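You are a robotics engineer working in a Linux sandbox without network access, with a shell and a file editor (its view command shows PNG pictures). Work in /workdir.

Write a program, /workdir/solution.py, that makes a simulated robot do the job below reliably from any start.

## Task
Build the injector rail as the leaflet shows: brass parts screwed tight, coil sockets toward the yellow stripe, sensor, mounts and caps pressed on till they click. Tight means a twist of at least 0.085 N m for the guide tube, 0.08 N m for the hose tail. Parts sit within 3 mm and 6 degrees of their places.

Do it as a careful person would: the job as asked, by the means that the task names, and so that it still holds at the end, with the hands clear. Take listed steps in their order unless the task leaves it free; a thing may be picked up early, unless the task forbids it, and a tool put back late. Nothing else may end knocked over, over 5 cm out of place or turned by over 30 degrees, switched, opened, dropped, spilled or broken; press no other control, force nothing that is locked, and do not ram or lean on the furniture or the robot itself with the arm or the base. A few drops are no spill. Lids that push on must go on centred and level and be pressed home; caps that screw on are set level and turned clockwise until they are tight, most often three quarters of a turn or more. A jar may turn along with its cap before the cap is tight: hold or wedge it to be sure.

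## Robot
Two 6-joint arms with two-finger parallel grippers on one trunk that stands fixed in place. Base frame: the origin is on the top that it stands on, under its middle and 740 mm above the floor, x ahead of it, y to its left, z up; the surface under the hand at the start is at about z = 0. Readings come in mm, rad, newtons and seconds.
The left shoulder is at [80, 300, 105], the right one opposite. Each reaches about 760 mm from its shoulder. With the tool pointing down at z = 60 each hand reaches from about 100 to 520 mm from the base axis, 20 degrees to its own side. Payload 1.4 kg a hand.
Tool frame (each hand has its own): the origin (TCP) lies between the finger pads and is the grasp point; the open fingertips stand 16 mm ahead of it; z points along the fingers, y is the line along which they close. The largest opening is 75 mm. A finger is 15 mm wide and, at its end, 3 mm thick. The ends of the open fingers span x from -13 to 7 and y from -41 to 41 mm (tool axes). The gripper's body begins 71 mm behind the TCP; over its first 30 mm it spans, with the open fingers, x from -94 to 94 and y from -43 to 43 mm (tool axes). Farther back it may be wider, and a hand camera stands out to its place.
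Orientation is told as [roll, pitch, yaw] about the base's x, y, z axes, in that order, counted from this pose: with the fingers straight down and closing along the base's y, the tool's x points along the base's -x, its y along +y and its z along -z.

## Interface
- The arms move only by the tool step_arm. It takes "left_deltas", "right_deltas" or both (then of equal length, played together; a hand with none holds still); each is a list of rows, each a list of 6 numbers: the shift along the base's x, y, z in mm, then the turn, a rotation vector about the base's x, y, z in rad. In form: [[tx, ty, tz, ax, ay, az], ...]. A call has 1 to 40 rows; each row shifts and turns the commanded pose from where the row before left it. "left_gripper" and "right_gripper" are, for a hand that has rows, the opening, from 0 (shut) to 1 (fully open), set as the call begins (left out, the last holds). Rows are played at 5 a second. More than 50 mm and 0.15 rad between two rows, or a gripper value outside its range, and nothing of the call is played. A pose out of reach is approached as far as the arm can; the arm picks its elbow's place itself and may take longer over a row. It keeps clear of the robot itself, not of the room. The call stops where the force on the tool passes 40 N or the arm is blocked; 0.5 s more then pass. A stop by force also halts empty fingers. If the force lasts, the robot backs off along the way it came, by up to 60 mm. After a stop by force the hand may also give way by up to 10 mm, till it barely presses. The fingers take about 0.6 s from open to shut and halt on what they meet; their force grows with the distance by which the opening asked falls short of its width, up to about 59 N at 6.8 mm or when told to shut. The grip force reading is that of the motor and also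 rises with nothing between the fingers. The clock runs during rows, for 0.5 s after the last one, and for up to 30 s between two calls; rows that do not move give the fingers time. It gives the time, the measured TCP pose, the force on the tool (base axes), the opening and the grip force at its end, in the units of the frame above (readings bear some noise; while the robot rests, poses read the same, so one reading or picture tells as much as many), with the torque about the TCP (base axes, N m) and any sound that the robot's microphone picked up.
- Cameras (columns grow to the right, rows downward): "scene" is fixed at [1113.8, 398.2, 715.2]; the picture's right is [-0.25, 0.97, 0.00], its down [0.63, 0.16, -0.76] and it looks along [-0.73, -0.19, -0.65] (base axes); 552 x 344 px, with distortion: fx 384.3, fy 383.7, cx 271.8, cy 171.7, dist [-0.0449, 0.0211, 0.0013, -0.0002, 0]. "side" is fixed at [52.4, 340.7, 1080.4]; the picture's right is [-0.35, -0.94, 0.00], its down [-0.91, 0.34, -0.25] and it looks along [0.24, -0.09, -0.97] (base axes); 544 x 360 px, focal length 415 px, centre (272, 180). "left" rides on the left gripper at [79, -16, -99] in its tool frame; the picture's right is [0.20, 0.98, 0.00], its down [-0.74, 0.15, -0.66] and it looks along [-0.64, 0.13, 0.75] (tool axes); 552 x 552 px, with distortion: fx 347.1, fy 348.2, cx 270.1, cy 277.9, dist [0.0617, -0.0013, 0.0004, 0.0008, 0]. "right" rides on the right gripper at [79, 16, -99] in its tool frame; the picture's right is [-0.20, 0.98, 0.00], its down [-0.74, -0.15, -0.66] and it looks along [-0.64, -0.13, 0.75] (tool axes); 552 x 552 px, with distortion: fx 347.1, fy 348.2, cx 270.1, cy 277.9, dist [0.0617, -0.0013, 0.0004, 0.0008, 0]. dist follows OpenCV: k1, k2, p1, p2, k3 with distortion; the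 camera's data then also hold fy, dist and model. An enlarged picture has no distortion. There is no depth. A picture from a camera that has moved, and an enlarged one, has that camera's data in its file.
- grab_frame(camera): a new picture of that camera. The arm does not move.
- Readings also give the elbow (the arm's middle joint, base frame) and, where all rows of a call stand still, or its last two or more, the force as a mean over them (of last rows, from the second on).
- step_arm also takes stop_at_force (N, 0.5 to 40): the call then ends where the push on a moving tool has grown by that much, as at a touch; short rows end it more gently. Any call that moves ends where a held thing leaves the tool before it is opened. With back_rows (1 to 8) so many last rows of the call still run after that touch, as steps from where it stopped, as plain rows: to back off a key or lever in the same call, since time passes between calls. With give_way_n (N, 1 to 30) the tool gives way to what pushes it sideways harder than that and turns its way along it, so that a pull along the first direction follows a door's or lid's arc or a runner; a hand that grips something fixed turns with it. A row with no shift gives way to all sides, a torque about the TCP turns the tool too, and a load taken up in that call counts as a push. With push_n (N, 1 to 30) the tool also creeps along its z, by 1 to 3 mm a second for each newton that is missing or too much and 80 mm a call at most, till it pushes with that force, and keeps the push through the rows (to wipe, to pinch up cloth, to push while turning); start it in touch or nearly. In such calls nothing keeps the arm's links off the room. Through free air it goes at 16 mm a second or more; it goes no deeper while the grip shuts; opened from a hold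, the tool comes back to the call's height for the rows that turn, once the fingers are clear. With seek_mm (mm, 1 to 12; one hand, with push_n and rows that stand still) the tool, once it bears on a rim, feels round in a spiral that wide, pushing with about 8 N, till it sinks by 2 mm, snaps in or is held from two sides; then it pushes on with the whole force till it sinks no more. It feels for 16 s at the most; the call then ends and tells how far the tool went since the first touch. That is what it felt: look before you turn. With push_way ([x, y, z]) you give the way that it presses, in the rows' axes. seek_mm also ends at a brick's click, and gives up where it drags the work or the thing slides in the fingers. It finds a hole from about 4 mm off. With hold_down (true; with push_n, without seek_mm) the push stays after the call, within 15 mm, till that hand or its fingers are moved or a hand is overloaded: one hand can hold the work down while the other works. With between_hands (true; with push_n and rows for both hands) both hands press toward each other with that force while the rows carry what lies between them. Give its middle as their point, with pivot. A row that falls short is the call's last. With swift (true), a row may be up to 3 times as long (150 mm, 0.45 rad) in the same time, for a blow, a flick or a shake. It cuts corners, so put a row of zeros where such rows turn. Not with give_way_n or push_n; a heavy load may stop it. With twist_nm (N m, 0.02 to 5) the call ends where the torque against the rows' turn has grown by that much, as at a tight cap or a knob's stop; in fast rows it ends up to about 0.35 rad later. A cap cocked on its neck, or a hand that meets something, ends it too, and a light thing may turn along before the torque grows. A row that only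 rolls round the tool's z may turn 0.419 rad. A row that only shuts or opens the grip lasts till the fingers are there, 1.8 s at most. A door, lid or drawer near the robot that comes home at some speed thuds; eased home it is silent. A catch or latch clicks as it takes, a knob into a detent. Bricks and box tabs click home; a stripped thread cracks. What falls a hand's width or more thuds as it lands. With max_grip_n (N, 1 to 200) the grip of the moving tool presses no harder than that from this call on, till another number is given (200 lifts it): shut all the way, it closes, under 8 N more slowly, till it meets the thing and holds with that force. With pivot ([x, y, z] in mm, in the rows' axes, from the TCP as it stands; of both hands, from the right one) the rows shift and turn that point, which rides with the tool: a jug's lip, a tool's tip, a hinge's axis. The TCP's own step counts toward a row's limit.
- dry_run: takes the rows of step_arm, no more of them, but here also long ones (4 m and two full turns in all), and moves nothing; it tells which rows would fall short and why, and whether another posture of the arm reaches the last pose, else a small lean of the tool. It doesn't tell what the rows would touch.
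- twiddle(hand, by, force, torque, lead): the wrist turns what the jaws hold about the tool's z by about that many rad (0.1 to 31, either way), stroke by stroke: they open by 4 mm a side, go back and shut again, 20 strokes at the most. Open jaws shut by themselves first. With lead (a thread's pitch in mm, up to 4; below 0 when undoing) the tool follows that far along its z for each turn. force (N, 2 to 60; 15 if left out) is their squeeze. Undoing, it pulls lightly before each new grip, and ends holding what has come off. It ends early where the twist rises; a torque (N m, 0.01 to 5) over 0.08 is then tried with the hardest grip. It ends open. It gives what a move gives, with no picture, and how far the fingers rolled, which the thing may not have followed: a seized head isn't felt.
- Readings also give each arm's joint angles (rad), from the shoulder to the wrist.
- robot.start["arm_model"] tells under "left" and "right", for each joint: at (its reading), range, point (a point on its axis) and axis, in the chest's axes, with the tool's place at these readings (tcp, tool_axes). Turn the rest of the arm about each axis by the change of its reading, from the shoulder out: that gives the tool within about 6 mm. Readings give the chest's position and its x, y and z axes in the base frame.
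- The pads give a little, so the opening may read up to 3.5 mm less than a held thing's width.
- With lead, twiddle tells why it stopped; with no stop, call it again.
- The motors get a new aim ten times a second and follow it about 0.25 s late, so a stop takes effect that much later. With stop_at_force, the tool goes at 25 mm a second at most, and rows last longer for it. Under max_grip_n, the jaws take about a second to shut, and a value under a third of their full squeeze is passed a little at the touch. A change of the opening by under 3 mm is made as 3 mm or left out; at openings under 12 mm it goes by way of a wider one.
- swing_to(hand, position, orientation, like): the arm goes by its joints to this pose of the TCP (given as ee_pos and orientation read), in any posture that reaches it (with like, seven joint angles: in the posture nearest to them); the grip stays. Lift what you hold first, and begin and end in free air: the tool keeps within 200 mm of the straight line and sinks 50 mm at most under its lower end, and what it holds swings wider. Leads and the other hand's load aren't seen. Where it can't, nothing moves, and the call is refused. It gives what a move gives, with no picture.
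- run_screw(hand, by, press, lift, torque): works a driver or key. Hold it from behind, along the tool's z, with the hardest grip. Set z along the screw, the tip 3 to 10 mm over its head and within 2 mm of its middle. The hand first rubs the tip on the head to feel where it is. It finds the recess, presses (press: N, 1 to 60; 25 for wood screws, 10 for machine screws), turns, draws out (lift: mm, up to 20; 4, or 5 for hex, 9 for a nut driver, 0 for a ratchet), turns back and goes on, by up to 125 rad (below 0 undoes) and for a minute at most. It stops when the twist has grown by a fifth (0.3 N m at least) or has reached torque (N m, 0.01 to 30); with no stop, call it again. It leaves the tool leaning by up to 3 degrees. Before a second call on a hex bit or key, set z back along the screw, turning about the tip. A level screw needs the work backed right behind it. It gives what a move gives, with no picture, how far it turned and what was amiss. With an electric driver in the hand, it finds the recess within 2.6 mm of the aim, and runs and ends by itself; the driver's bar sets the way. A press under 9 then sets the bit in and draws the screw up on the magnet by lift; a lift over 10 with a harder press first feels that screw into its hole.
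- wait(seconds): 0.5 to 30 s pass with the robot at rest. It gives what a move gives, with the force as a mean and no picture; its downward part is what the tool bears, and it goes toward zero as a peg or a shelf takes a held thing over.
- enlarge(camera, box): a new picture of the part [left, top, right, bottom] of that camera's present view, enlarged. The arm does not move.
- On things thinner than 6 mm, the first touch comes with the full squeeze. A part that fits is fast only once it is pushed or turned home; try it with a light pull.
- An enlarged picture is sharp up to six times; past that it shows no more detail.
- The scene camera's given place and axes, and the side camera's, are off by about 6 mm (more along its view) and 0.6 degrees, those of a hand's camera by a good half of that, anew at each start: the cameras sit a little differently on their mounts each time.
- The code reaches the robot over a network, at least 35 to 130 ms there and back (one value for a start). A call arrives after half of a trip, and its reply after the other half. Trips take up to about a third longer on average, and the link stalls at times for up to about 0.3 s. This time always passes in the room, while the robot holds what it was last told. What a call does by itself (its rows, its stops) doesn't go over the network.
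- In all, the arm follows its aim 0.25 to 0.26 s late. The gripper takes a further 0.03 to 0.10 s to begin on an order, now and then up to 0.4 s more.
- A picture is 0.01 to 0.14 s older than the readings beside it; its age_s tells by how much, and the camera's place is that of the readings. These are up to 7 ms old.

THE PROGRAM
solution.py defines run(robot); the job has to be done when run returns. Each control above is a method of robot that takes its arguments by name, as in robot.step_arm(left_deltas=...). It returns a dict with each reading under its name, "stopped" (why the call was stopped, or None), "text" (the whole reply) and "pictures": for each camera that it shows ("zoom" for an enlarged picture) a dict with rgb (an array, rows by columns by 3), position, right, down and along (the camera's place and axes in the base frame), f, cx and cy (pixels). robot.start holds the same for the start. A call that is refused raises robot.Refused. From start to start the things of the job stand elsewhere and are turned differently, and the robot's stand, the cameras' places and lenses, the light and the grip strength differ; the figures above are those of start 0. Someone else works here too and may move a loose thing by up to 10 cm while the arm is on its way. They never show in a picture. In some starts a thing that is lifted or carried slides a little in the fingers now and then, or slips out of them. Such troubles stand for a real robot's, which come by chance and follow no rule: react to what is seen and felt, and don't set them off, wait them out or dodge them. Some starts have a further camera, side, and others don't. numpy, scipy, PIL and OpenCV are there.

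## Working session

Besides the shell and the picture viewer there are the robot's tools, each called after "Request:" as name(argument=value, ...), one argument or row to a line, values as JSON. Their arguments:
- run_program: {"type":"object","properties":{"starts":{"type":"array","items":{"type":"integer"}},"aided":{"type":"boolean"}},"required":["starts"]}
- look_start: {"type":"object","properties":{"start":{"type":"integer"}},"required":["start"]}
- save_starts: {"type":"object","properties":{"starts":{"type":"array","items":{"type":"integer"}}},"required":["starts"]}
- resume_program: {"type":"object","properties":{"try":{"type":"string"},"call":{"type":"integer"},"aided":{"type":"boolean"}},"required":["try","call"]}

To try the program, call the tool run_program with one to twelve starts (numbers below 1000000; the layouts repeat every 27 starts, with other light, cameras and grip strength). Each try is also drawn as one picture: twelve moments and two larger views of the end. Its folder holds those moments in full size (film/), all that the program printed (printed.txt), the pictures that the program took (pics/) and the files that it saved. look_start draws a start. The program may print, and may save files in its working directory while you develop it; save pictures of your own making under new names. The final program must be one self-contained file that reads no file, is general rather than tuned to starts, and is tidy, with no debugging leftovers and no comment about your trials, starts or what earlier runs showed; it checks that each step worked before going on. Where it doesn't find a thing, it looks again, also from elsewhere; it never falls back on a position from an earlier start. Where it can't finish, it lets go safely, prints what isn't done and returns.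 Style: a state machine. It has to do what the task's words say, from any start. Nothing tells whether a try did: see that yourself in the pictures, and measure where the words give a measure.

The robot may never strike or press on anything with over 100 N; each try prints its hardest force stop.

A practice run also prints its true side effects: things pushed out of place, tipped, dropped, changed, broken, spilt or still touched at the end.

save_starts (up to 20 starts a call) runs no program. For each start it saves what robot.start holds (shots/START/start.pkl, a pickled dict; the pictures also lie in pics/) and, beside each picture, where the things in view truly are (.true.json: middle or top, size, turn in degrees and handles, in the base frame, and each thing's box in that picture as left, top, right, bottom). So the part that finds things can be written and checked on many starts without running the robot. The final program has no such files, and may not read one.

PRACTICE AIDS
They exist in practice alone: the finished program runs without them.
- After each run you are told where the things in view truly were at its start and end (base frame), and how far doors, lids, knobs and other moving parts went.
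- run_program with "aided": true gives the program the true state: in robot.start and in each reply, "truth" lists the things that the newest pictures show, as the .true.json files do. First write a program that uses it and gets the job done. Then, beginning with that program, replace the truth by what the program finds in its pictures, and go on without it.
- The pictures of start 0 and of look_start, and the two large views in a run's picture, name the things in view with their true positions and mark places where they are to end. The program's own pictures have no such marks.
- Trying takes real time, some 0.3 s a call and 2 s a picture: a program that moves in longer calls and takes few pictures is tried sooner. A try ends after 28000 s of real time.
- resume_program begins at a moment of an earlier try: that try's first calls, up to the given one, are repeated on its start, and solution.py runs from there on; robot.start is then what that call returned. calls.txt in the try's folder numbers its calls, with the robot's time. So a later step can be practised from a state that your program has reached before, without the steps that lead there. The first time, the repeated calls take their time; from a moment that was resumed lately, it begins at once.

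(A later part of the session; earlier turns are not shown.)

Request:
run_program(
  starts=[2],
  aided=true,
)

```text
start 2: the program ran to its end; ended at 1 s after 8 calls; force stops 0; side effects: none; picture: runs/003_start2/film.png
truly, at the start (base frame, mm): plunger middle [441.0, 335.0, 13.0], turned 180.0 degrees; injector coil middle [273.0, 614.0, 14.0], turned 104.0 degrees; plunger middle [231.0, 255.0, 13.0], turned 21.0 degrees; injector coil middle [577.0, 670.0, 14.0], turned 111.0 degrees; plunger middle [508.0, 223.0, 13.0], turned 58.0 degrees; injector coil middle [491.0, 707.0, 14.0], turned 95.0 degrees; plunger middle [285.0, 164.0, 17.0], turned -103.0 degrees; injector coil middle [143.0, 613.0, 14.0], turned -35.0 degrees; guide tube middle [392.0, 606.0, 10.0], turned -24.0 degrees; coil cap middle [442.0, 147.0, 8.0], turned -143.0 degrees; guide tube middle [472.0, 381.0, 10.0], turned -158.0 degrees; coil cap middle [189.0, 262.0, 8.0], turned 7.0 degrees; guide tube middle [218.0, 330.0, 10.0], turned 74.0 degrees; coil cap middle [202.0, 426.0, 8.0], turned 157.0 degrees; guide tube middle [456.0, 527.0, 10.0], turned -175.0 degrees; coil cap middle [497.0, 53.0, 8.0], turned 49.0 degrees
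truly, at the end (base frame, mm): plunger middle [441.0, 335.0, 13.0], turned 180.0 degrees; injector coil middle [273.0, 614.0, 14.0], turned 104.0 degrees; plunger middle [231.0, 255.0, 13.0], turned 21.0 degrees; injector coil middle [577.0, 670.0, 14.0], turned 111.0 degrees; plunger middle [508.0, 223.0, 13.0], turned 58.0 degrees; injector coil middle [491.0, 707.0, 14.0], turned 95.0 degrees; plunger middle [285.0, 164.0, 17.0], turned -103.0 degrees; injector coil middle [143.0, 613.0, 14.0], turned -35.0 degrees; guide tube middle [392.0, 606.0, 10.0], turned -24.0 degrees; coil cap middle [442.0, 147.0, 8.0], turned -143.0 degrees; guide tube middle [472.0, 381.0, 10.0], turned -158.0 degrees; coil cap middle [189.0, 262.0, 8.0], turned 7.0 degrees; guide tube middle [218.0, 330.0, 10.0], turned 74.0 degrees; coil cap middle [202.0, 426.0, 8.0], turned 157.0 degrees; guide tube middle [456.0, 527.0, 10.0], turned -175.0 degrees; coil cap middle [497.0, 53.0, 8.0], turned 49.0 degrees
', 'left_joint angles', 'left_elbow', 'right_ee_pos', 'right_orientation', 'right_contact_force', 'right_torque', 'right_gripper_width', 'right_gripper_force', 'right_joint angles', 'right_elbow', 'chest position', 'chest axes', 'truth', 'pictures', 'arm_model'])
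[{'name': 'plunger', 'centre': [441.0, 335.0, 13.0], 'size': [12.0, 12.0, 26.0], 'yaw': 180.0, 'tilt': 0, 'foot_top_z': [0.0, 26.0]}, {'name': 'injector coil', 'centre': [273.0, 614.0, 14.0], 'size': [30.0, 42.0, 27.0], 'yaw': 104.0, 'tilt': 0, 'foot_top_z': [0.0, 27.0]}, {'name': 'plunger', 'centre': [231.0, 255.0, 13.0], 'size': [12.0, 12.0, 26.0], 'yaw': 21.0, 'tilt': 0, 'foot_top_z': [0.0, 26.0]}, {'name': 'injector coil', 'centre': [577.0, 670.0, 14.0], 'size': [30.0, 42.0, 27.0], 'yaw': 111.0, 'tilt': 0, 'foot_top_z': [0.0, 27.0]}, {'name': 'plunger', 'centre': [508.0, 223.0, 13.0], 'size': [12.0, 12.0, 26.0], 'yaw': 58.0, 'tilt': 0, 'foot_top_z': [0.0, 26.0]}, {'name': 'injector coil', 'centre': [491.0, 707.0, 14.0], 'size': [30.0, 42.0, 27.0], 'yaw': 95.0, 'tilt': 0, 'foot_top_z': [0.0, 27.0]}, {'name': 'plunger', 'centre': [285.0, 164.0, 17.0], 'size': [12.0, 12.0, 26.0], 'yaw': -103.0, 'tilt': 0, 'foot_top_z': [4.0, 30.0]}, {'name': 'injector coil', 'centre': [143.0, 613.0, 14.0], 'size': [30.0, 42.0, 27.0], 'yaw': -35.0, 'tilt': 0, 'foot_top_z': [0.0, 27.0]}, {'name': 'guide tube', 'centre': [392.0, 606.0, 10.0], 'size': [23.0, 27.0, 48.0], 'yaw': -24.0, 'tilt': 97, 'foot_top_z': [-4.0, 25.0]}, {'name': 'coil cap', 'centre': [442.0, 147.0, 8.0], 'size': [23.0, 23.0, 15.0], 'yaw': -143.0, 'tilt': 0, 'foot_top_z': [0.0, 15.0]}, {'name': 'guide tube', 'centre': [472.0, 381.0, 10.0], 'size': [23.0, 27.0, 48.0], 'yaw': -158.0, 'tilt': 97, 'foot_top_z': [-4.0, 25.0]}, {'name': 'coil cap', 'centre': [189.0, 262.0, 8.0], 'size': [23.0, 23.0, 15.0], 'yaw': 7.0, 'tilt': 0, 'foot_top_z': [0.0, 15.0]}, {'name': 'guide tube', 'centre': [218.0, 330.0, 10.0], 'size': [23.0, 27.0, 48.0], 'yaw': 74.0, 'tilt': 97, 'foot_top_z': [-4.0, 25.0]}, {'name': 'coil cap', 'centre': [202.0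, 426.0, 8.0], 'size': [23.0, 23.0, 15.0], 'yaw': 157.0, 'tilt': 0, 'foot_top_z': [0.0, 15.0]}, {'name': 'guide tube', 'centre': [456.0, 527.0, 10.0], 'size': [23.0, 27.0, 48.0], 'yaw': -175.0, 'tilt': 97, 'foot_top_z': [-4.0, 25.0]}, {'name': 'coil cap', 'centre': [497.0, 53.0, 8.0], 'size': [23.0, 23.0, 15.0], 'yaw': 49.0, 'tilt': 0, 'foot_top_z': [0.0, 15.0]}]
['Refused', 'start']
1.95 times; it has an f, cx and cy of its own
```

```bash
cd /workdir; ls -R runs/003_start2; cat runs/003_start2/calls.txt; cat runs/003_start2/pics/001*.json
```

```text
runs/003_start2:
calls.txt
film
film.png
pics
printed.txt
solution.py

runs/003_start2/film:
00_0s.png
01_0s.png
02_0s.png
03_0s.png
04_0s.png
05_0s.png
06_1s.png
07_1s.png
08_1s.png
09_1s.png
10_1s.png
11_1s.png

runs/003_start2/pics:
000_left.json
000_left.png
000_right.json
000_right.png
000_scene.json
000_scene.png
000_side.json
000_side.png
001_zoom.json
001_zoom.png
002_zoom.json
002_zoom.png
003_zoom.json
003_zoom.png
004_zoom.json
004_zoom.png
005_zoom.json
005_zoom.png
006_zoom.json
006_zoom.png
007_zoom.json
007_zoom.png
008_zoom.json
008_zoom.png
1 0.1 s enlarge
2 0.2 s enlarge
3 0.3 s enlarge
4 0.4 s enlarge
5 0.5 s enlarge
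6 0.6 s enlarge
7 0.7 s enlarge
8 0.8 s enlarge
{"position": [-39.3, -362.9, 986.6], "right": [0.8899, -0.4561, 0.0], "down": [-0.3455, -0.6742, -0.6527], "along": [0.2977, 0.5809, -0.7576], "f": 872.9, "cx": 52.1, "cy": 281.0, "age_s": 0.106}
```

View /workdir/runs/003_start2/film.png

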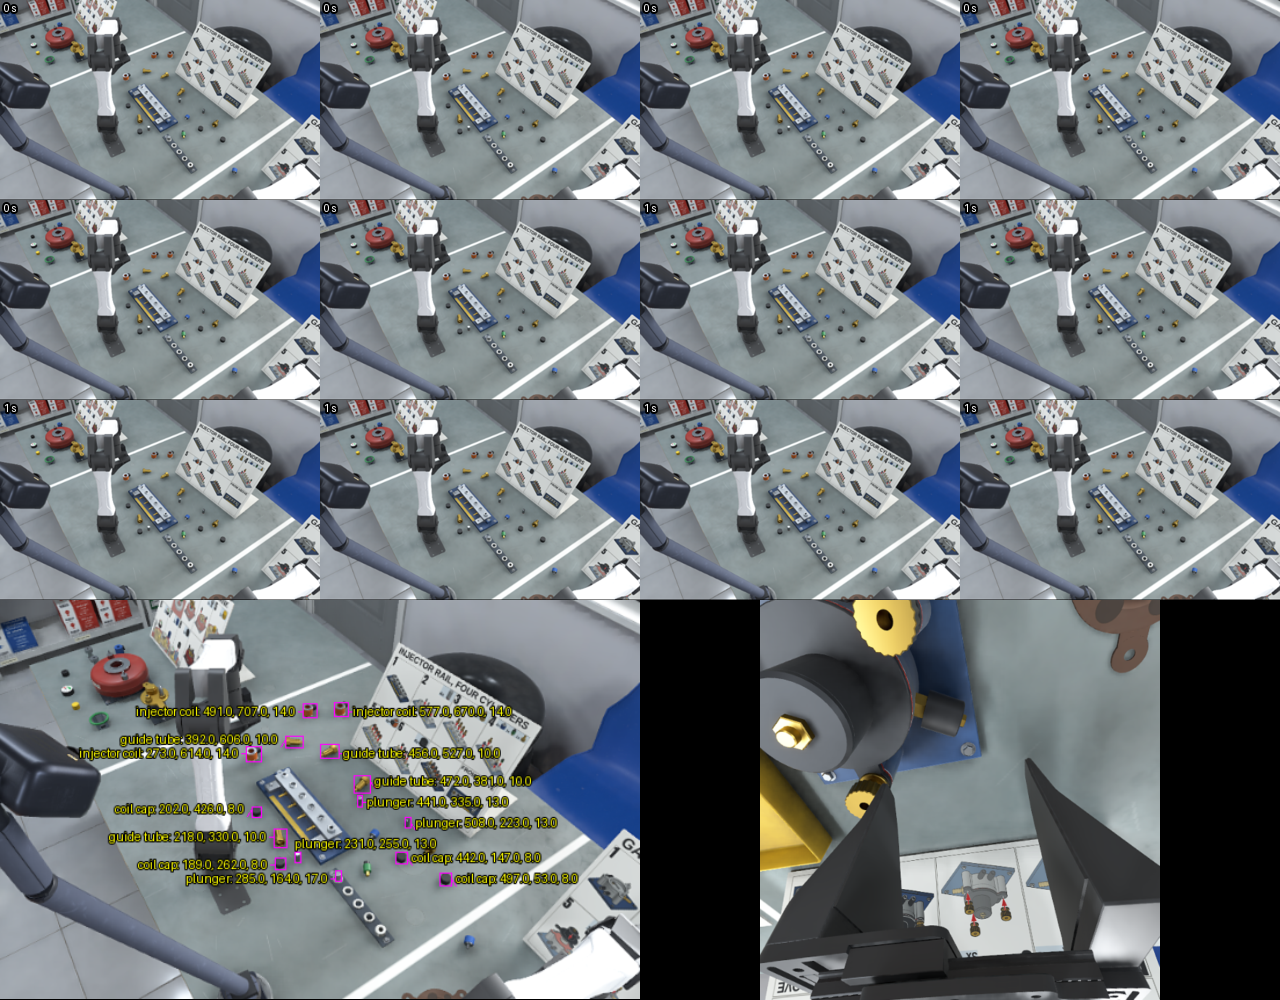

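```bash
cd /workdir; python3 -c "
from PIL import Image
ims=[Image.open('runs/003_start2/pics/%03d_zoom.png'%i) for i in range(1,9)]
print([i.size for i in ims])
W=Image.new('RGB',(1400,1400))
for i,im in enumerate(ims[1:5]): W.paste(im.resize((700,700),Image.LANCZOS),((i%2)*700,(i//2)*700))
W.save('/tmp/a.png')
W=Image.new('RGB',(1600,1200))
for i,im in enumerate(ims[5:]): W.paste(im.resize((int(im.width*1.5),int(im.height*1.5)),Image.LANCZOS),((i%2)*800,(i//2)*600))
W.save('/tmp/b.png')
"
```

```text
[(552, 347), (552, 347), (552, 347), (552, 347), (552, 347), (544, 360), (544, 360), (544, 360)]
```

View /tmp/a.png

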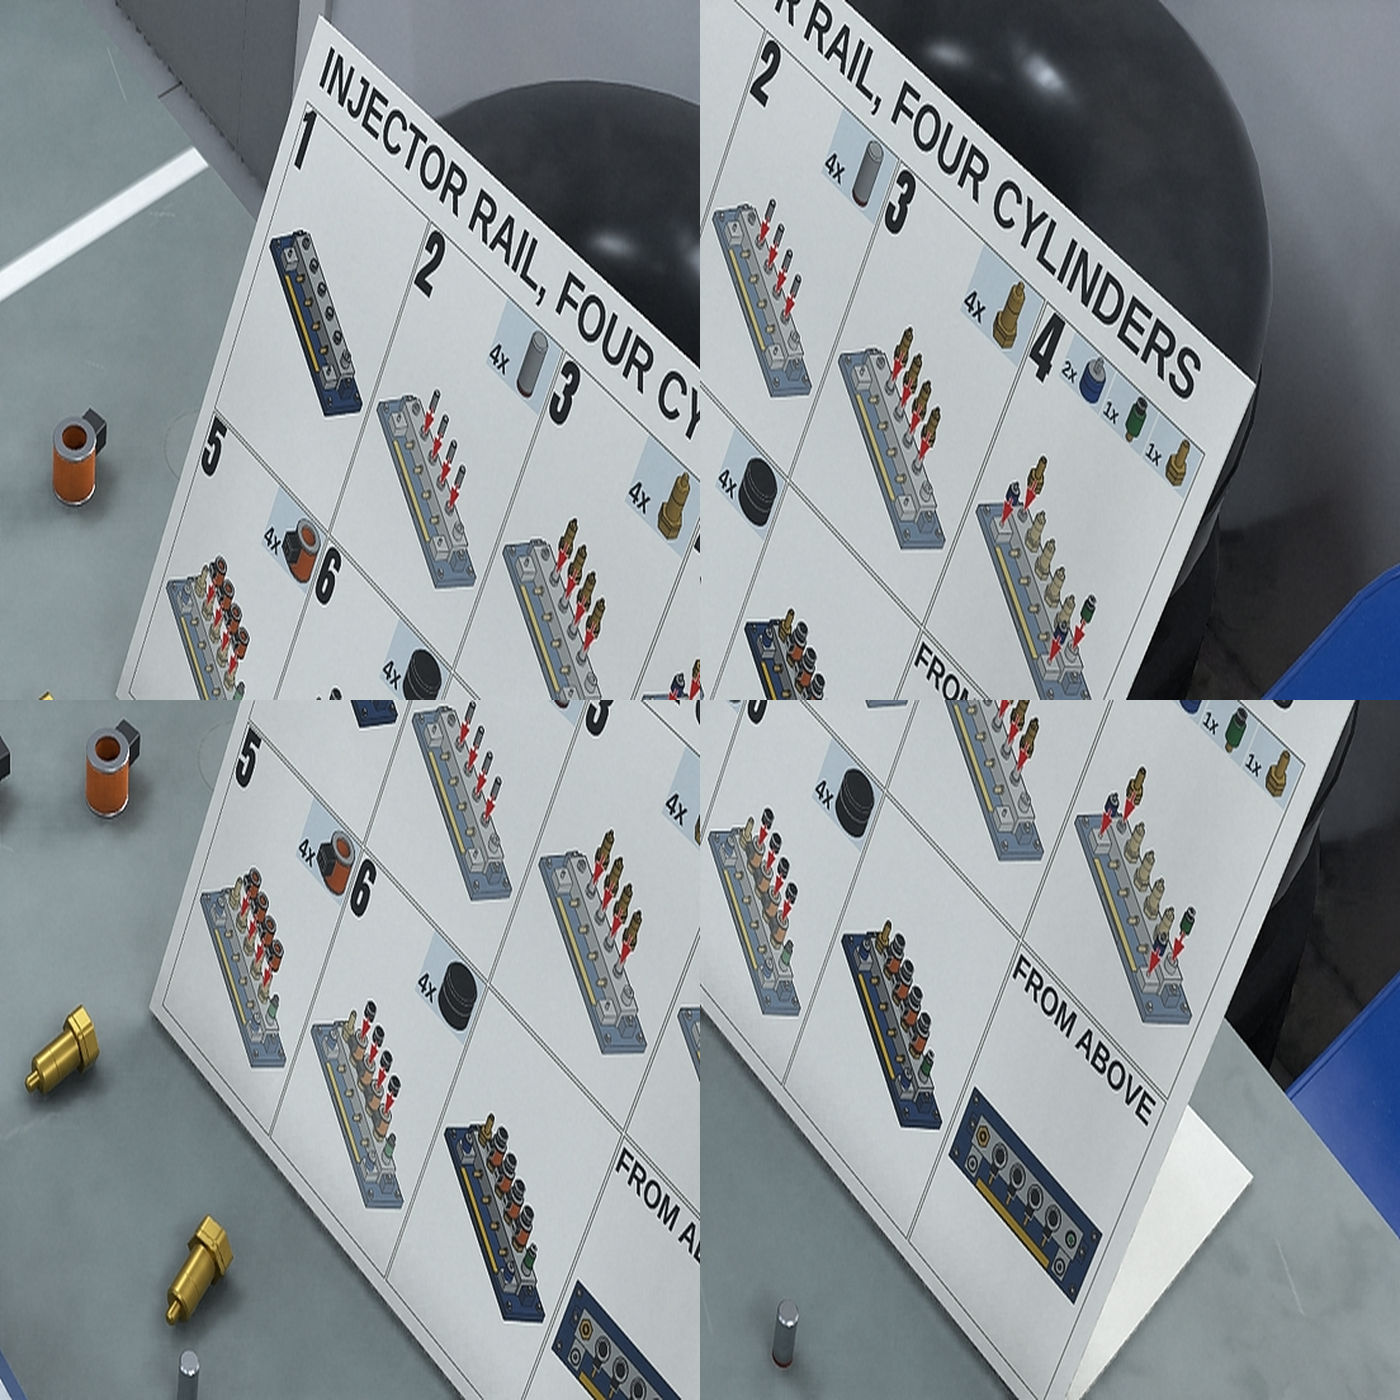

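View /tmp/b.png

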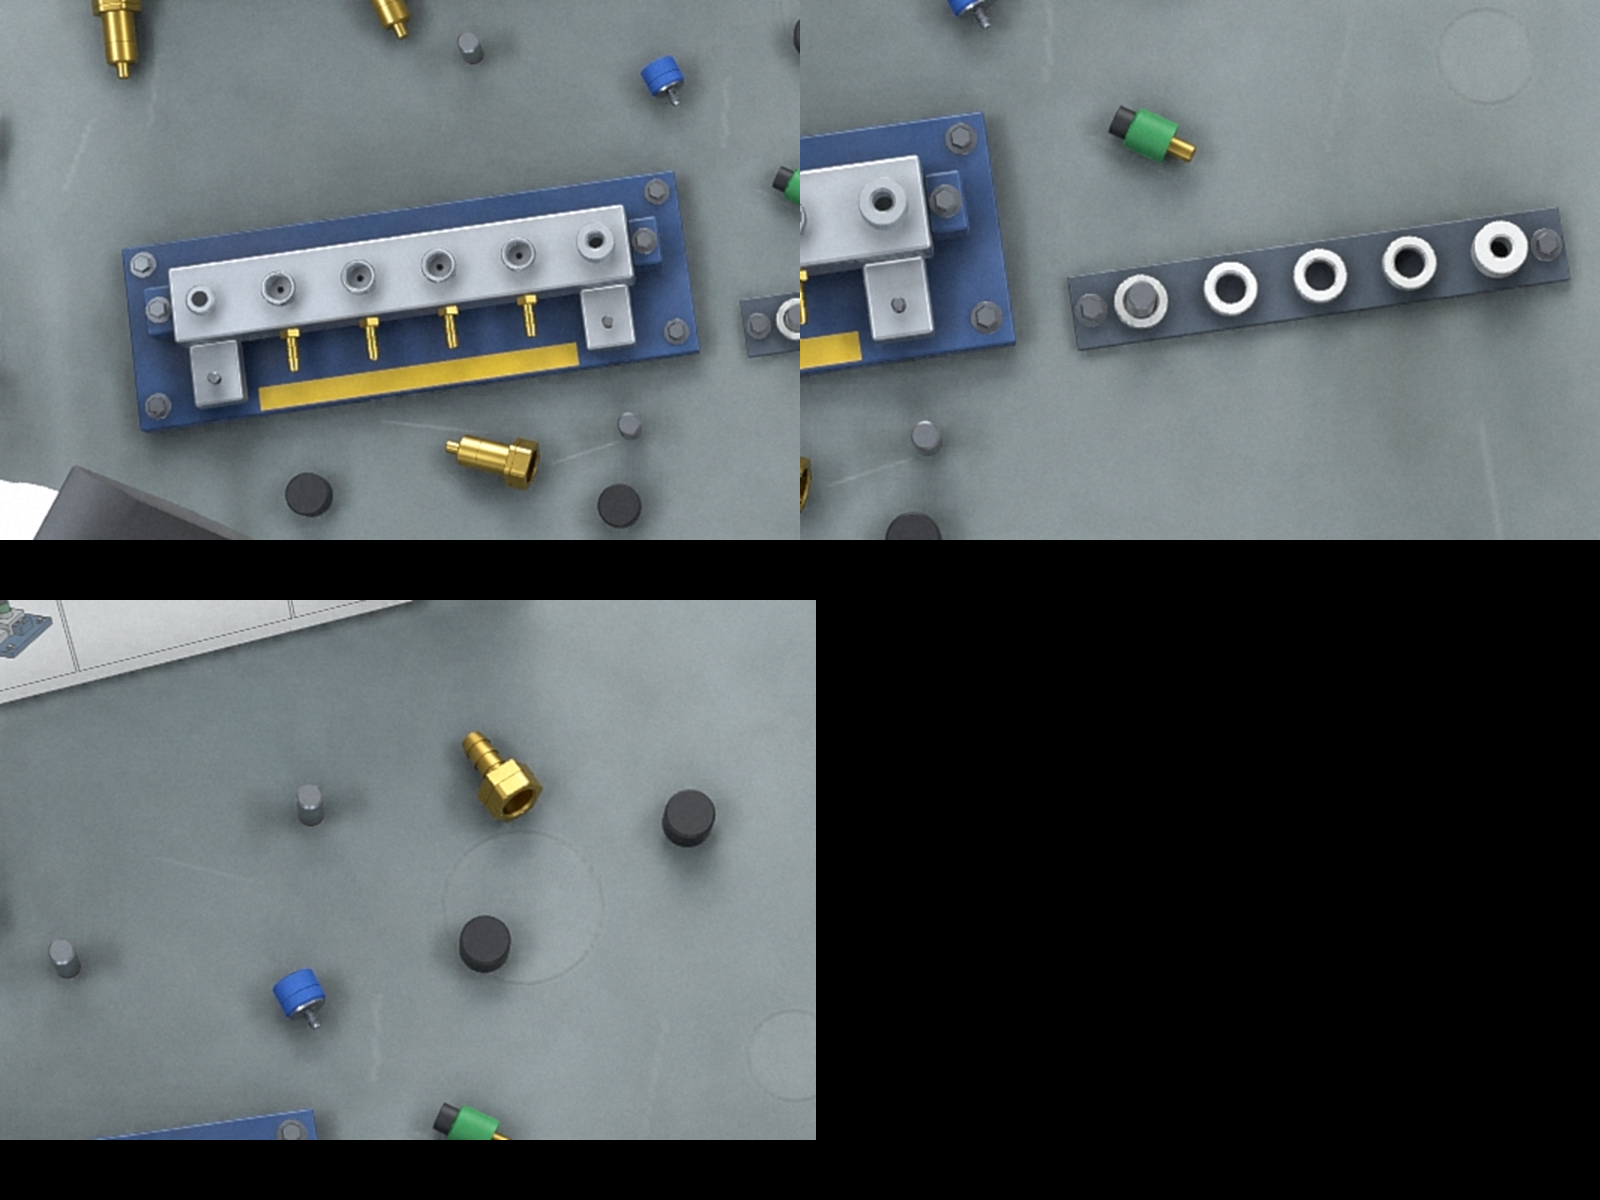

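```bash
cd /workdir; mkdir -p dev; cat > dev/stats.py <<'EOF'
import json,glob,pickle,numpy as np
import collections
A=collections.defaultdict(list)
for s in range(29):
    th={}
    for f in glob.glob('shots/%d/pics/*.true.json'%s):
        for t in json.load(open(f))['things']:
            th[(t['name'],tuple(t['centre']))]=t
    d=pickle.load(open('shots/%d/start.pkl'%s,'rb'))
    names=collections.Counter(k[0] for k in th)
    print(s,list(d['pictures'].keys()),len(th),dict(names) if len(th)!=16 else '',d['left_ee_pos'],d['right_ee_pos'],d['chest position'],np.round(d['pictures']['scene']['position']),d['pictures']['scene']['f'],d['pictures']['left']['f'],d['pictures']['left']['rgb'].shape)
    for t in th.values(): A[t['name']].append(t['centre']+[t['tilt'],t['yaw']]+t['size'])
for k,v in A.items():
    v=np.array(v);print(k,len(v),v.min(0),v.max(0),collections.Counter(v[:,3]),collections.Counter(v[:,2]))
    r=np.hypot(v[:,0]-60,v[:,1]-300);print('  dist from left base',np.sort(r)[[0,1,2,3,-6,-5,-4,-3,-2,-1]].round())
EOF
python3 dev/stats.py
```

```text
0 ['scene', 'right', 'left', 'side'] 16  [398.2, 296.3, 108.5] [394.9, -296.6, 120.8] [0.2, 0.0, 105.0] [1114.  398.  715.] 384.3 347.1 (552, 552, 3)
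1 ['scene', 'right', 'left', 'side'] 16  [396.4, 296.6, 113.5] [394.8, -296.7, 122.2] [0.1, 0.1, 105.1] [ 474.  248. 1152.] 380.0 347.1 (552, 552, 3)
2 ['scene', 'right', 'left', 'side'] 16  [188.3, 629.2, 109.0] [397.5, -297.0, 117.3] [-0.1, -0.1, 105.0] [ -39. -363.  987.] 447.0 347.1 (552, 552, 3)
3 ['scene', 'right', 'left', 'side'] 16  [388.3, 220.7, 122.7] [397.1, -296.5, 120.4] [-0.0, -0.1, 105.0] [ 846. -500.  944.] 363.6 347.1 (552, 552, 3)
4 ['scene', 'right', 'left', 'side'] 16  [188.7, 628.3, 108.4] [397.1, -296.6, 117.8] [0.0, -0.0, 105.1] [ 965.  312. 1016.] 446.5 347.1 (552, 552, 3)
5 ['scene', 'right', 'left', 'side'] 16  [396.5, 296.3, 110.1] [397.3, -296.8, 117.8] [-0.1, 0.0, 105.0] [865. 715. 986.] 376.8 347.1 (552, 552, 3)
6 ['scene', 'right', 'left', 'side'] 16  [397.5, 297.1, 110.7] [395.8, -297.2, 119.3] [-0.0, 0.1, 105.0] [954.  41. 956.] 397.6 347.1 (552, 552, 3)
7 ['scene', 'right', 'left', 'side'] 16  [398.2, 296.6, 110.6] [399.9, -296.7, 126.2] [0.0, -0.2, 105.1] [1274.  428.  934.] 447.0 347.1 (552, 552, 3)
8 ['scene', 'right', 'left', 'side'] 16  [396.4, 296.5, 109.3] [396.4, -296.5, 117.8] [0.1, -0.1, 104.9] [1114.  -87. 1232.] 447.0 347.1 (552, 552, 3)
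9 ['scene', 'right', 'left', 'side'] 16  [395.0, 296.9, 109.9] [396.9, -296.7, 117.7] [0.0, 0.0, 105.0] [-362. 1343.  879.] 447.0 347.1 (552, 552, 3)
10 ['scene', 'right', 'left', 'side'] 16  [187.5, 629.2, 108.5] [397.4, -296.2, 117.7] [-0.1, -0.0, 105.0] [-173. -329.  938.] 447.0 347.1 (552, 552, 3)
11 ['scene', 'right', 'left', 'side'] 16  [397.9, 296.2, 106.1] [397.6, -296.9, 117.4] [0.1, -0.1, 104.9] [1080.   97.  890.] 447.0 347.1 (552, 552, 3)
12 ['scene', 'right', 'left', 'side'] 16  [392.6, 296.7, 110.5] [397.4, -296.6, 117.5] [0.0, -0.1, 105.0] [ 824. -328.  878.] 430.5 347.1 (552, 552, 3)
13 ['scene', 'right', 'left', 'side'] 16  [188.1, 628.5, 108.6] [396.8, -296.5, 117.7] [-0.1, 0.0, 105.1] [-259. -428.  926.] 447.0 347.1 (552, 552, 3)
14 ['scene', 'right', 'left', 'side'] 16  [398.5, 297.0, 110.4] [396.9, -296.5, 118.4] [0.1, -0.1, 104.9] [-491. -712.  940.] 447.0 347.1 (552, 552, 3)
15 ['scene', 'right', 'left', 'side'] 16  [186.5, 628.5, 108.9] [396.7, -296.4, 117.9] [-0.1, 0.0, 105.0] [  84. -384.  962.] 402.9 347.1 (552, 552, 3)
16 ['scene', 'right', 'left', 'side'] 16  [396.6, 296.2, 109.9] [397.6, -296.4, 117.8] [0.1, -0.0, 105.1] [  76. -518.  950.] 366.0 347.1 (552, 552, 3)
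17 ['scene', 'right', 'left', 'side'] 16  [392.6, 296.9, 110.8] [397.0, -296.5, 117.7] [0.1, 0.0, 104.9] [984. -14. 666.] 384.6 347.1 (552, 552, 3)
18 ['scene', 'right', 'left', 'side'] 16  [395.5, 296.5, 103.4] [398.2, -296.4, 116.1] [0.1, 0.2, 104.8] [1061.  -63.  734.] 447.0 347.1 (552, 552, 3)
19 ['scene', 'right', 'left', 'side'] 16  [187.6, 629.3, 108.5] [397.5, -297.0, 116.8] [0.1, -0.1, 105.1] [ -69. -447.  931.] 428.0 347.1 (552, 552, 3)
20 ['scene', 'right', 'left', 'side'] 16  [396.2, 296.8, 101.9] [398.6, -296.4, 116.2] [-0.0, 0.0, 105.1] [-136. 1025.  746.] 376.5 347.1 (552, 552, 3)
21 ['scene', 'right', 'left', 'side'] 16  [397.7, 296.4, 109.9] [396.9, -296.7, 117.9] [-0.1, 0.0, 105.0] [ 985. -243.  735.] 402.8 347.1 (552, 552, 3)
22 ['scene', 'right', 'left', 'side'] 16  [397.5, 296.8, 109.3] [397.2, -296.5, 117.5] [-0.1, -0.1, 105.1] [1072.  245. 1176.] 444.4 347.1 (552, 552, 3)
23 ['scene', 'right', 'left', 'side'] 16  [396.8, 296.8, 109.2] [397.4, -296.8, 117.0] [-0.1, -0.1, 105.0] [1109.   60.  862.] 446.3 347.1 (552, 552, 3)
24 ['scene', 'right', 'left', 'side'] 16  [398.4, 296.6, 108.2] [397.7, -295.9, 116.7] [0.0, -0.1, 105.0] [-144. 1070.  715.] 447.0 347.1 (552, 552, 3)
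25 ['scene', 'right', 'left', 'side'] 16  [399.2, 296.4, 116.2] [396.8, -296.9, 117.9] [0.0, 0.0, 105.0] [ -19. -414.  846.] 348.7 347.1 (552, 552, 3)
26 ['scene', 'right', 'left', 'side'] 16  [396.7, 296.9, 111.0] [394.9, -296.9, 119.9] [0.1, -0.1, 105.0] [-313. -437.  688.] 445.9 347.1 (552, 552, 3)
27 ['scene', 'right', 'left', 'side'] 16  [398.5, 296.2, 111.3] [395.0, -296.6, 121.2] [-0.0, -0.1, 105.1] [1032.  482. 1257.] 447.0 347.1 (552, 552, 3)
28 ['scene', 'right', 'left', 'side'] 16  [396.6, 297.0, 113.6] [394.7, -297.0, 122.1] [0.0, -0.0, 105.2] [ -61. 1219.  979.] 447.0 347.1 (552, 552, 3)
plunger 114 [  72. -250.    6.    0. -175.   12.   12.   26.] [769. 526.  17.  90. 180.  12.  12.  26.] Counter({np.float64(0.0): 113, np.float64(90.0): 1}) Counter({np.float64(13.0): 112, np.float64(17.0): 1, np.float64(6.0): 1})
  dist from left base [137. 137. 149. 149. 607. 628. 641. 644. 720. 786.]
injector coil 116 [ 113.   16.   14.    0. -177.   30.   42.   27.] [634. 825.  14.   2. 178.  30.  42.  27.] Counter({np.float64(0.0): 115, np.float64(2.0): 1}) Counter({np.float64(14.0): 116})
  dist from left base [ 91. 120. 122. 135. 604. 636. 637. 663. 667. 702.]
guide tube 116 [  27.  -93.   10.   97. -178.   23.   27.   48.] [666. 800.  10.  97. 175.  23.  27.  48.] Counter({np.float64(97.0): 116}) Counter({np.float64(10.0): 116})
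  dist from left base [124. 134. 138. 141. 628. 639. 639. 652. 679. 715.]
coil cap 116 [  68. -254.    8.    0. -180.   23.   23.   15.] [714. 471.   8.   0. 179.  23.  23.  15.] Counter({np.float64(0.0): 116}) Counter({np.float64(8.0): 116})
  dist from left base [128. 134. 147. 161. 599. 599. 602. 609. 645. 738.]
hose tail 2 [ 154.    7.   10.  102. -115.   23.   27.   40.] [409.  90.  10. 102.  94.  23.  27.  40.] Counter({np.float64(102.0): 2}) Counter({np.float64(10.0): 2})Traceback (most recent call last):
  File "/workdir/dev/stats.py", line 15, in <module>
    r=np.hypot(v[:,0]-60,v[:,1]-300);print('  dist from left base',np.sort(r)[[0,1,2,3,-6,-5,-4,-3,-2,-1]].round())
                                                                   ~~~~~~~~~~^^^^^^^^^^^^^^^^^^^^^^^^^^^^^
IndexError: index 2 is out of bounds for axis 0 with size 2
```

```bash
cd /workdir; cat > solution.py <<'EOF'
import numpy as np, time
def run(robot):
    t0=time.time()
    def show(tag,r):
        print(tag, round(time.time()-t0,2), list(r.get('pictures',{}).keys()), r['t'], r['left_ee_pos'], r['left_orientation'], r['left_contact_force'], r['left_joint angles'], r['stopped'])
    Z=[0,0,0,0,0,0]
    r=robot.step_arm(left_deltas=[Z]); show('zero',r); print(r['text']); print(r.keys())
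    r=robot.step_arm(left_deltas=[Z]); show('zero',r)
    r=robot.step_arm(left_deltas=[[0,0,20,0,0,0]]*3); show('up60',r)
    r=robot.step_arm(left_deltas=[Z]); show('zero',r)
    r=robot.step_arm(left_deltas=[[0,0,-20,0,0,0]]*3); show('down60',r)
    r=robot.step_arm(left_deltas=[Z]*3); show('zero',r)
    for i in range(8):
        r=robot.step_arm(left_deltas=[[0,1,0,0,0,0]]); show('y+1',r)
    for i in range(8):
        r=robot.step_arm(left_deltas=[[-1,0,0,0,0,0]]); show('x-1',r)
    r=robot.wait(seconds=1); show('wait',r)
    r=robot.grab_frame(camera='left'); print(r.keys(), r['text'])
    r=robot.dry_run(left_deltas=[[500,0,0,0,0,0]]); print(r.keys(), r['text'])
    r=robot.enlarge(camera='side',box=[415,0,525,90]); print(r.keys())
    r=robot.enlarge(camera='scene',box=[10,30,130,140])
    r=robot.enlarge(camera='scene',box=[250,100,350,190])
    r=robot.step_arm(left_deltas=[Z]*4,left_gripper=0); show('shut',r); print(r['text'])
    r=robot.grab_frame(camera='left')
    r=robot.enlarge(camera='left',box=[176,176,376,376])
    show('end',robot.wait(seconds=0.5))
EOF
```

```text
(no output)
```

Request:
run_program(
  starts=[0],
)

```text
start 0: the program ran to its end; ended at 25 s after 32 calls; force stops 0; side effects: none; picture: runs/004_start0/film.png
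truly, at the start (base frame, mm): plunger middle [505.0, 112.0, 13.0], turned -59.0 degrees; injector coil middle [173.0, 92.0, 14.0], turned 153.0 degrees; plunger middle [476.0, -133.0, 13.0], turned -12.0 degrees; injector coil middle [428.0, 80.0, 14.0], turned 104.0 degrees; plunger middle [406.0, 149.0, 13.0], turned 46.0 degrees; injector coil middle [379.0, 378.0, 14.0], turned 15.0 degrees; plunger middle [80.0, -22.0, 13.0], turned -127.0 degrees; injector coil middle [444.0, 235.0, 14.0], turned -154.0 degrees; guide tube middle [351.0, 483.0, 10.0], turned -8.0 degrees; coil cap middle [352.0, -183.0, 8.0], turned -120.0 degrees; guide tube middle [266.0, 465.0, 10.0], turned -32.0 degrees; coil cap middle [445.0, 134.0, 8.0], turned -98.0 degrees; guide tube middle [653.0, 457.0, 10.0], turned 97.0 degrees; coil cap middle [415.0, -12.0, 8.0], turned 142.0 degrees; guide tube middle [211.0, 366.0, 10.0], turned -71.0 degrees; coil cap middle [470.0, 6.0, 8.0], turned 173.0 degrees
truly, at the end (base frame, mm): plunger middle [505.0, 112.0, 13.0], turned -59.0 degrees; injector coil middle [173.0, 92.0, 14.0], turned 153.0 degrees; plunger middle [476.0, -133.0, 13.0], turned -12.0 degrees; injector coil middle [428.0, 80.0, 14.0], turned 104.0 degrees; plunger middle [406.0, 149.0, 13.0], turned 46.0 degrees; injector coil middle [379.0, 378.0, 14.0], turned 15.0 degrees; plunger middle [80.0, -22.0, 13.0], turned -127.0 degrees; injector coil middle [444.0, 235.0, 14.0], turned -154.0 degrees; guide tube middle [351.0, 483.0, 10.0], turned -8.0 degrees; coil cap middle [352.0, -183.0, 8.0], turned -120.0 degrees; guide tube middle [266.0, 465.0, 10.0], turned -32.0 degrees; coil cap middle [445.0, 134.0, 8.0], turned -98.0 degrees; guide tube middle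 [653.0, 457.0, 10.0], turned 97.0 degrees; coil cap middle [415.0, -12.0, 8.0], turned 142.0 degrees; guide tube middle [211.0, 366.0, 10.0], turned -71.0 degrees; coil cap middle [470.0, 6.0, 8.0], turned 173.0 degrees
, 0.5] [-0.012, 0.456, 0.0, 1.424, 1.292, 1.566, -0.012] None
x-1 14.31 [] 15.5 [396.0, 303.1, 86.0] [-0.007, 0.03, -0.002] [7.1, -0.3, 0.4] [-0.01, 0.452, 0.0, 1.428, 1.29, 1.566, -0.012] None
x-1 15.05 [] 16.3 [394.6, 303.2, 85.8] [-0.007, 0.028, -0.002] [2.6, 0.1, -0.1] [-0.01, 0.447, 0.0, 1.438, 1.286, 1.566, -0.012] None
x-1 15.99 [] 17.2 [394.2, 303.5, 86.2] [-0.007, 0.026, 0.0] [8.0, -0.9, 1.7] [-0.012, 0.443, 0.0, 1.442, 1.285, 1.566, -0.012] None
x-1 16.73 [] 18.0 [393.2, 302.5, 85.9] [-0.007, 0.03, -0.004] [6.5, 0.6, -0.2] [-0.009, 0.442, 0.0, 1.445, 1.285, 1.564, -0.012] None
x-1 17.47 [] 18.9 [391.6, 303.1, 86.6] [-0.007, 0.028, -0.002] [1.5, -0.1, 0.6] [-0.01, 0.435, 0.0, 1.452, 1.285, 1.566, -0.012] None
x-1 18.23 [] 19.7 [390.2, 303.3, 86.4] [-0.007, 0.028, -0.002] [2.6, -1.3, 0.8] [-0.01, 0.428, 0.0, 1.461, 1.281, 1.566, -0.012] None
wait 19.49 [] 21.3 [390.1, 303.2, 86.3] [-0.007, 0.03, -0.002] [2.5, -0.9, 0.2] [-0.01, 0.429, 0.0, 1.461, 1.281, 1.566, -0.012] None
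dict_keys(['stopped', 'text', 'taken', 'pictures']) taken
dict_keys(['stopped', 'text', 'left hand would fall short', 'pictures']) left hand would fall short: row 1 (row 1: joint 4 at its end (1 is at the shoulder); short by 411.0 mm and 0.0 rad; no clear posture reaches the last pose from here)
dict_keys(['stopped', 'text', '4.00 times; it has an f, cx and cy of its own', 'pictures'])
shut 23.73 [] 23.9 [389.8, 303.2, 86.0] [-0.005, 0.028, -0.002] [2.3, -0.8, 1.7] [-0.01, 0.426, 0.0, 1.466, 1.278, 1.566, -0.012] None
t: 23.9
left_ee_pos: [389.8, 303.2, 86.0]
left_orientation: [-0.005, 0.028, -0.002]
left_contact_force: [2.3, -0.8, 1.7]
left_mean force: [2.76, 0.11, 0.64]
left_torque: [-0.05, 0.05, 0.01]
left_gripper_width: 0.0
left_gripper_force: 39.0
left_joint angles: [-0.01, 0.426, 0.0, 1.466, 1.278, 1.566, -0.012]
left_elbow: [188.9, 300.9, 344.9]
right_ee_pos: [394.9, -296.5, 120.8]
right_orientation: [0.003, 0.047, -0.004]
right_contact_force: [-0.2, -1.1, -0.1]
right_mean force: [0.06, -0.04, 0.21]
right_torque: [0.03, 0.01, 0.03]
right_gripper_width: 74.9
right_gripper_force: 0.1
right_joint angles: [0.007, 0.466, 0.0, 1.274, 1.449, 1.566, 0.01]
right_elbow: [199.0, -299.0, 340.9]
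left joints allow a turn about the tool's z of: [2.094, -2.094]
chest position: [0.2, 0.0, 105.0]
chest axes: [[1.0, 0.0, 0.0], [0.0, 1.0, 0.0], [0.0, 0.0, 1.0]]
end 26.67 [] 25.3 [389.8, 303.2, 86.0] [-0.005, 0.028, -0.002] [2.7, 0.5, 1.0] [-0.01, 0.426, 0.0, 1.466, 1.278, 1.566, -0.012] None
```

```bash
cd /workdir; head -60 runs/004_start0/printed.txt | cut -c1-220; ls runs/004_start0/pics; python3 -c "
from PIL import Image
import glob
fs=sorted(glob.glob('runs/004_start0/pics/*.png'))[4:]
print(fs)
W=Image.new('RGB',(552*3,552*2))
for i,f in enumerate(fs): W.paste(Image.open(f),((i%3)*552,(i//3)*552))
W.save('/tmp/a.png')
"
```

```text
zero 0.73 [] 0.8 [398.3, 296.1, 108.4] [-0.007, 0.021, -0.002] [-0.8, -0.3, -0.3] [0.009, 0.452, 0.0, 1.339, 1.372, 1.564, 0.005] None
t: 0.8
left_ee_pos: [398.3, 296.1, 108.4]
left_orientation: [-0.007, 0.021, -0.002]
left_contact_force: [-0.8, -0.3, -0.3]
left_mean force: [0.11, -0.12, 0.17]
left_torque: [-0.02, -0.03, -0.03]
left_gripper_width: 74.9
left_gripper_force: 0.1
left_joint angles: [0.009, 0.452, 0.0, 1.339, 1.372, 1.564, 0.005]
left_elbow: [195.1, 299.1, 342.9]
right_ee_pos: [394.9, -296.5, 120.8]
right_orientation: [0.003, 0.047, -0.004]
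right_contact_force: [-0.8, 0.8, 0.6]
right_mean force: [-0.09, 0.01, 0.48]
right_torque: [0.0, -0.02, 0.01]
right_gripper_width: 74.9
right_gripper_force: 0.1
right_joint angles: [0.007, 0.466, 0.0, 1.274, 1.449, 1.566, 0.01]
right_elbow: [198.9, -299.1, 341.0]
left joints allow a turn about the tool's z of: [2.094, -2.094]
chest position: [0.2, 0.0, 105.0]
chest axes: [[1.0, 0.0, 0.0], [0.0, 1.0, 0.0], [0.0, 0.0, 1.0]]
dict_keys(['stopped', 'text', 't', 'left_ee_pos', 'left_orientation', 'left_contact_force', 'left_mean force', 'left_torque', 'left_gripper_width', 'left_gripper_force', 'left_joint angles', 'left_elbow', 'right_ee_pos',
zero 1.56 [] 1.7 [398.3, 296.1, 108.4] [-0.007, 0.021, -0.002] [0.2, 0.4, 0.6] [0.009, 0.452, 0.0, 1.339, 1.372, 1.564, 0.005] None
up60 2.58 [] 2.9 [405.0, 295.9, 147.3] [-0.007, -0.014, -0.002] [-0.7, -1.0, -1.1] [0.009, 0.463, 0.0, 1.162, 1.503, 1.564, 0.005] None
zero 3.24 [] 3.7 [405.1, 296.0, 147.2] [-0.007, -0.014, -0.002] [-1.8, -0.1, -1.0] [0.009, 0.463, 0.0, 1.162, 1.503, 1.564, 0.005] None
down60 4.38 [] 5.0 [398.6, 295.6, 85.7] [-0.007, 0.03, -0.002] [3.3, 0.1, 1.2] [0.009, 0.463, 0.0, 1.412, 1.295, 1.564, 0.007] None
zero 5.26 [] 6.2 [398.3, 295.7, 85.9] [-0.007, 0.03, -0.002] [2.2, -0.2, 1.1] [0.009, 0.463, 0.0, 1.412, 1.295, 1.564, 0.007] None
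y+1 6.55 [] 7.1 [398.5, 296.2, 85.9] [-0.007, 0.028, -0.002] [2.7, -0.6, 1.0] [0.007, 0.463, 0.0, 1.412, 1.295, 1.564, 0.005] None
y+1 7.66 [] 7.9 [398.4, 296.5, 85.9] [-0.007, 0.03, -0.002] [2.3, -1.0, 0.3] [0.007, 0.463, 0.0, 1.414, 1.295, 1.564, 0.005] None
y+1 8.39 [] 8.8 [398.6, 297.8, 86.0] [-0.007, 0.03, -0.002] [3.1, -0.2, 0.6] [0.003, 0.463, 0.0, 1.414, 1.295, 1.564, 0.002] None
y+1 9.13 [] 9.6 [398.6, 299.1, 86.0] [-0.007, 0.03, -0.002] [2.8, -0.1, 1.2] [0.0, 0.463, 0.0, 1.414, 1.293, 1.564, -0.002] None
y+1 9.85 [] 10.4 [398.6, 299.0, 86.0] [-0.007, 0.03, -0.002] [1.7, -0.6, 1.1] [0.0, 0.463, 0.0, 1.414, 1.295, 1.564, -0.002] None
y+1 10.6 [] 11.3 [397.2, 300.4, 85.6] [-0.007, 0.03, -0.002] [1.3, -0.8, -1.0] [-0.003, 0.459, 0.0, 1.421, 1.293, 1.564, -0.005] None
y+1 11.52 [] 12.1 [397.5, 301.6, 85.7] [-0.007, 0.03, 0.0] [1.5, -0.1, 0.5] [-0.007, 0.459, 0.0, 1.421, 1.292, 1.564, -0.007] None
y+1 12.2 [] 13.0 [397.5, 302.6, 85.6] [-0.007, 0.03, 0.0] [1.8, -0.2, -0.2] [-0.009, 0.459, 0.0, 1.421, 1.293, 1.564, -0.01] None
x-1 12.84 [] 13.8 [397.5, 302.6, 85.6] [-0.007, 0.03, 0.0] [2.1, 0.0, -0.3] [-0.009, 0.459, 0.0, 1.421, 1.293, 1.564, -0.01] None
x-1 13.57 [] 14.6 [396.6, 303.5, 86.0] [-0.007, 0.028, 0.0] [2.0, -1.2, 0.5] [-0.012, 0.456, 0.0, 1.424, 1.292, 1.566, -0.012] None
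x-1 14.31 [] 15.5 [396.0, 303.1, 86.0] [-0.007, 0.03, -0.002] [7.1, -0.3, 0.4] [-0.01, 0.452, 0.0, 1.428, 1.29, 1.566, -0.012] None
x-1 15.05 [] 16.3 [394.6, 303.2, 85.8] [-0.007, 0.028, -0.002] [2.6, 0.1, -0.1] [-0.01, 0.447, 0.0, 1.438, 1.286, 1.566, -0.012] None
x-1 15.99 [] 17.2 [394.2, 303.5, 86.2] [-0.007, 0.026, 0.0] [8.0, -0.9, 1.7] [-0.012, 0.443, 0.0, 1.442, 1.285, 1.566, -0.012] None
x-1 16.73 [] 18.0 [393.2, 302.5, 85.9] [-0.007, 0.03, -0.004] [6.5, 0.6, -0.2] [-0.009, 0.442, 0.0, 1.445, 1.285, 1.564, -0.012] None
x-1 17.47 [] 18.9 [391.6, 303.1, 86.6] [-0.007, 0.028, -0.002] [1.5, -0.1, 0.6] [-0.01, 0.435, 0.0, 1.452, 1.285, 1.566, -0.012] None
x-1 18.23 [] 19.7 [390.2, 303.3, 86.4] [-0.007, 0.028, -0.002] [2.6, -1.3, 0.8] [-0.01, 0.428, 0.0, 1.461, 1.281, 1.566, -0.012] None
wait 19.49 [] 21.3 [390.1, 303.2, 86.3] [-0.007, 0.03, -0.002] [2.5, -0.9, 0.2] [-0.01, 0.429, 0.0, 1.461, 1.281, 1.566, -0.012] None
dict_keys(['stopped', 'text', 'taken', 'pictures']) taken
dict_keys(['stopped', 'text', 'left hand would fall short', 'pictures']) left hand would fall short: row 1 (row 1: joint 4 at its end (1 is at the shoulder); short by 411.0 mm and 0.0 rad; no clear posture reaches the la
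dict_keys(['stopped', 'text', '4.00 times; it has an f, cx and cy of its own', 'pictures'])
shut 23.73 [] 23.9 [389.8, 303.2, 86.0] [-0.005, 0.028, -0.002] [2.3, -0.8, 1.7] [-0.01, 0.426, 0.0, 1.466, 1.278, 1.566, -0.012] None
t: 23.9
left_ee_pos: [389.8, 303.2, 86.0]
left_orientation: [-0.005, 0.028, -0.002]
left_contact_force: [2.3, -0.8, 1.7]
left_mean force: [2.76, 0.11, 0.64]
left_torque: [-0.05, 0.05, 0.01]
left_gripper_width: 0.0
left_gripper_force: 39.0
left_joint angles: [-0.01, 0.426, 0.0, 1.466, 1.278, 1.566, -0.012]
left_elbow: [188.9, 300.9, 344.9]
000_left.json
000_left.png
000_right.json
000_right.png
000_scene.json
000_scene.png
000_side.json
000_side.png
028_left.json
028_left.png
030_zoom.json
030_zoom.png
031_zoom.json
031_zoom.png
032_zoom.json
032_zoom.png
034_left.json
034_left.png
035_zoom.json
035_zoom.png
['runs/004_start0/pics/028_left.png', 'runs/004_start0/pics/030_zoom.png', 'runs/004_start0/pics/031_zoom.png', 'runs/004_start0/pics/032_zoom.png', 'runs/004_start0/pics/034_left.png', 'runs/004_start0/pics/035_zoom.png']
```

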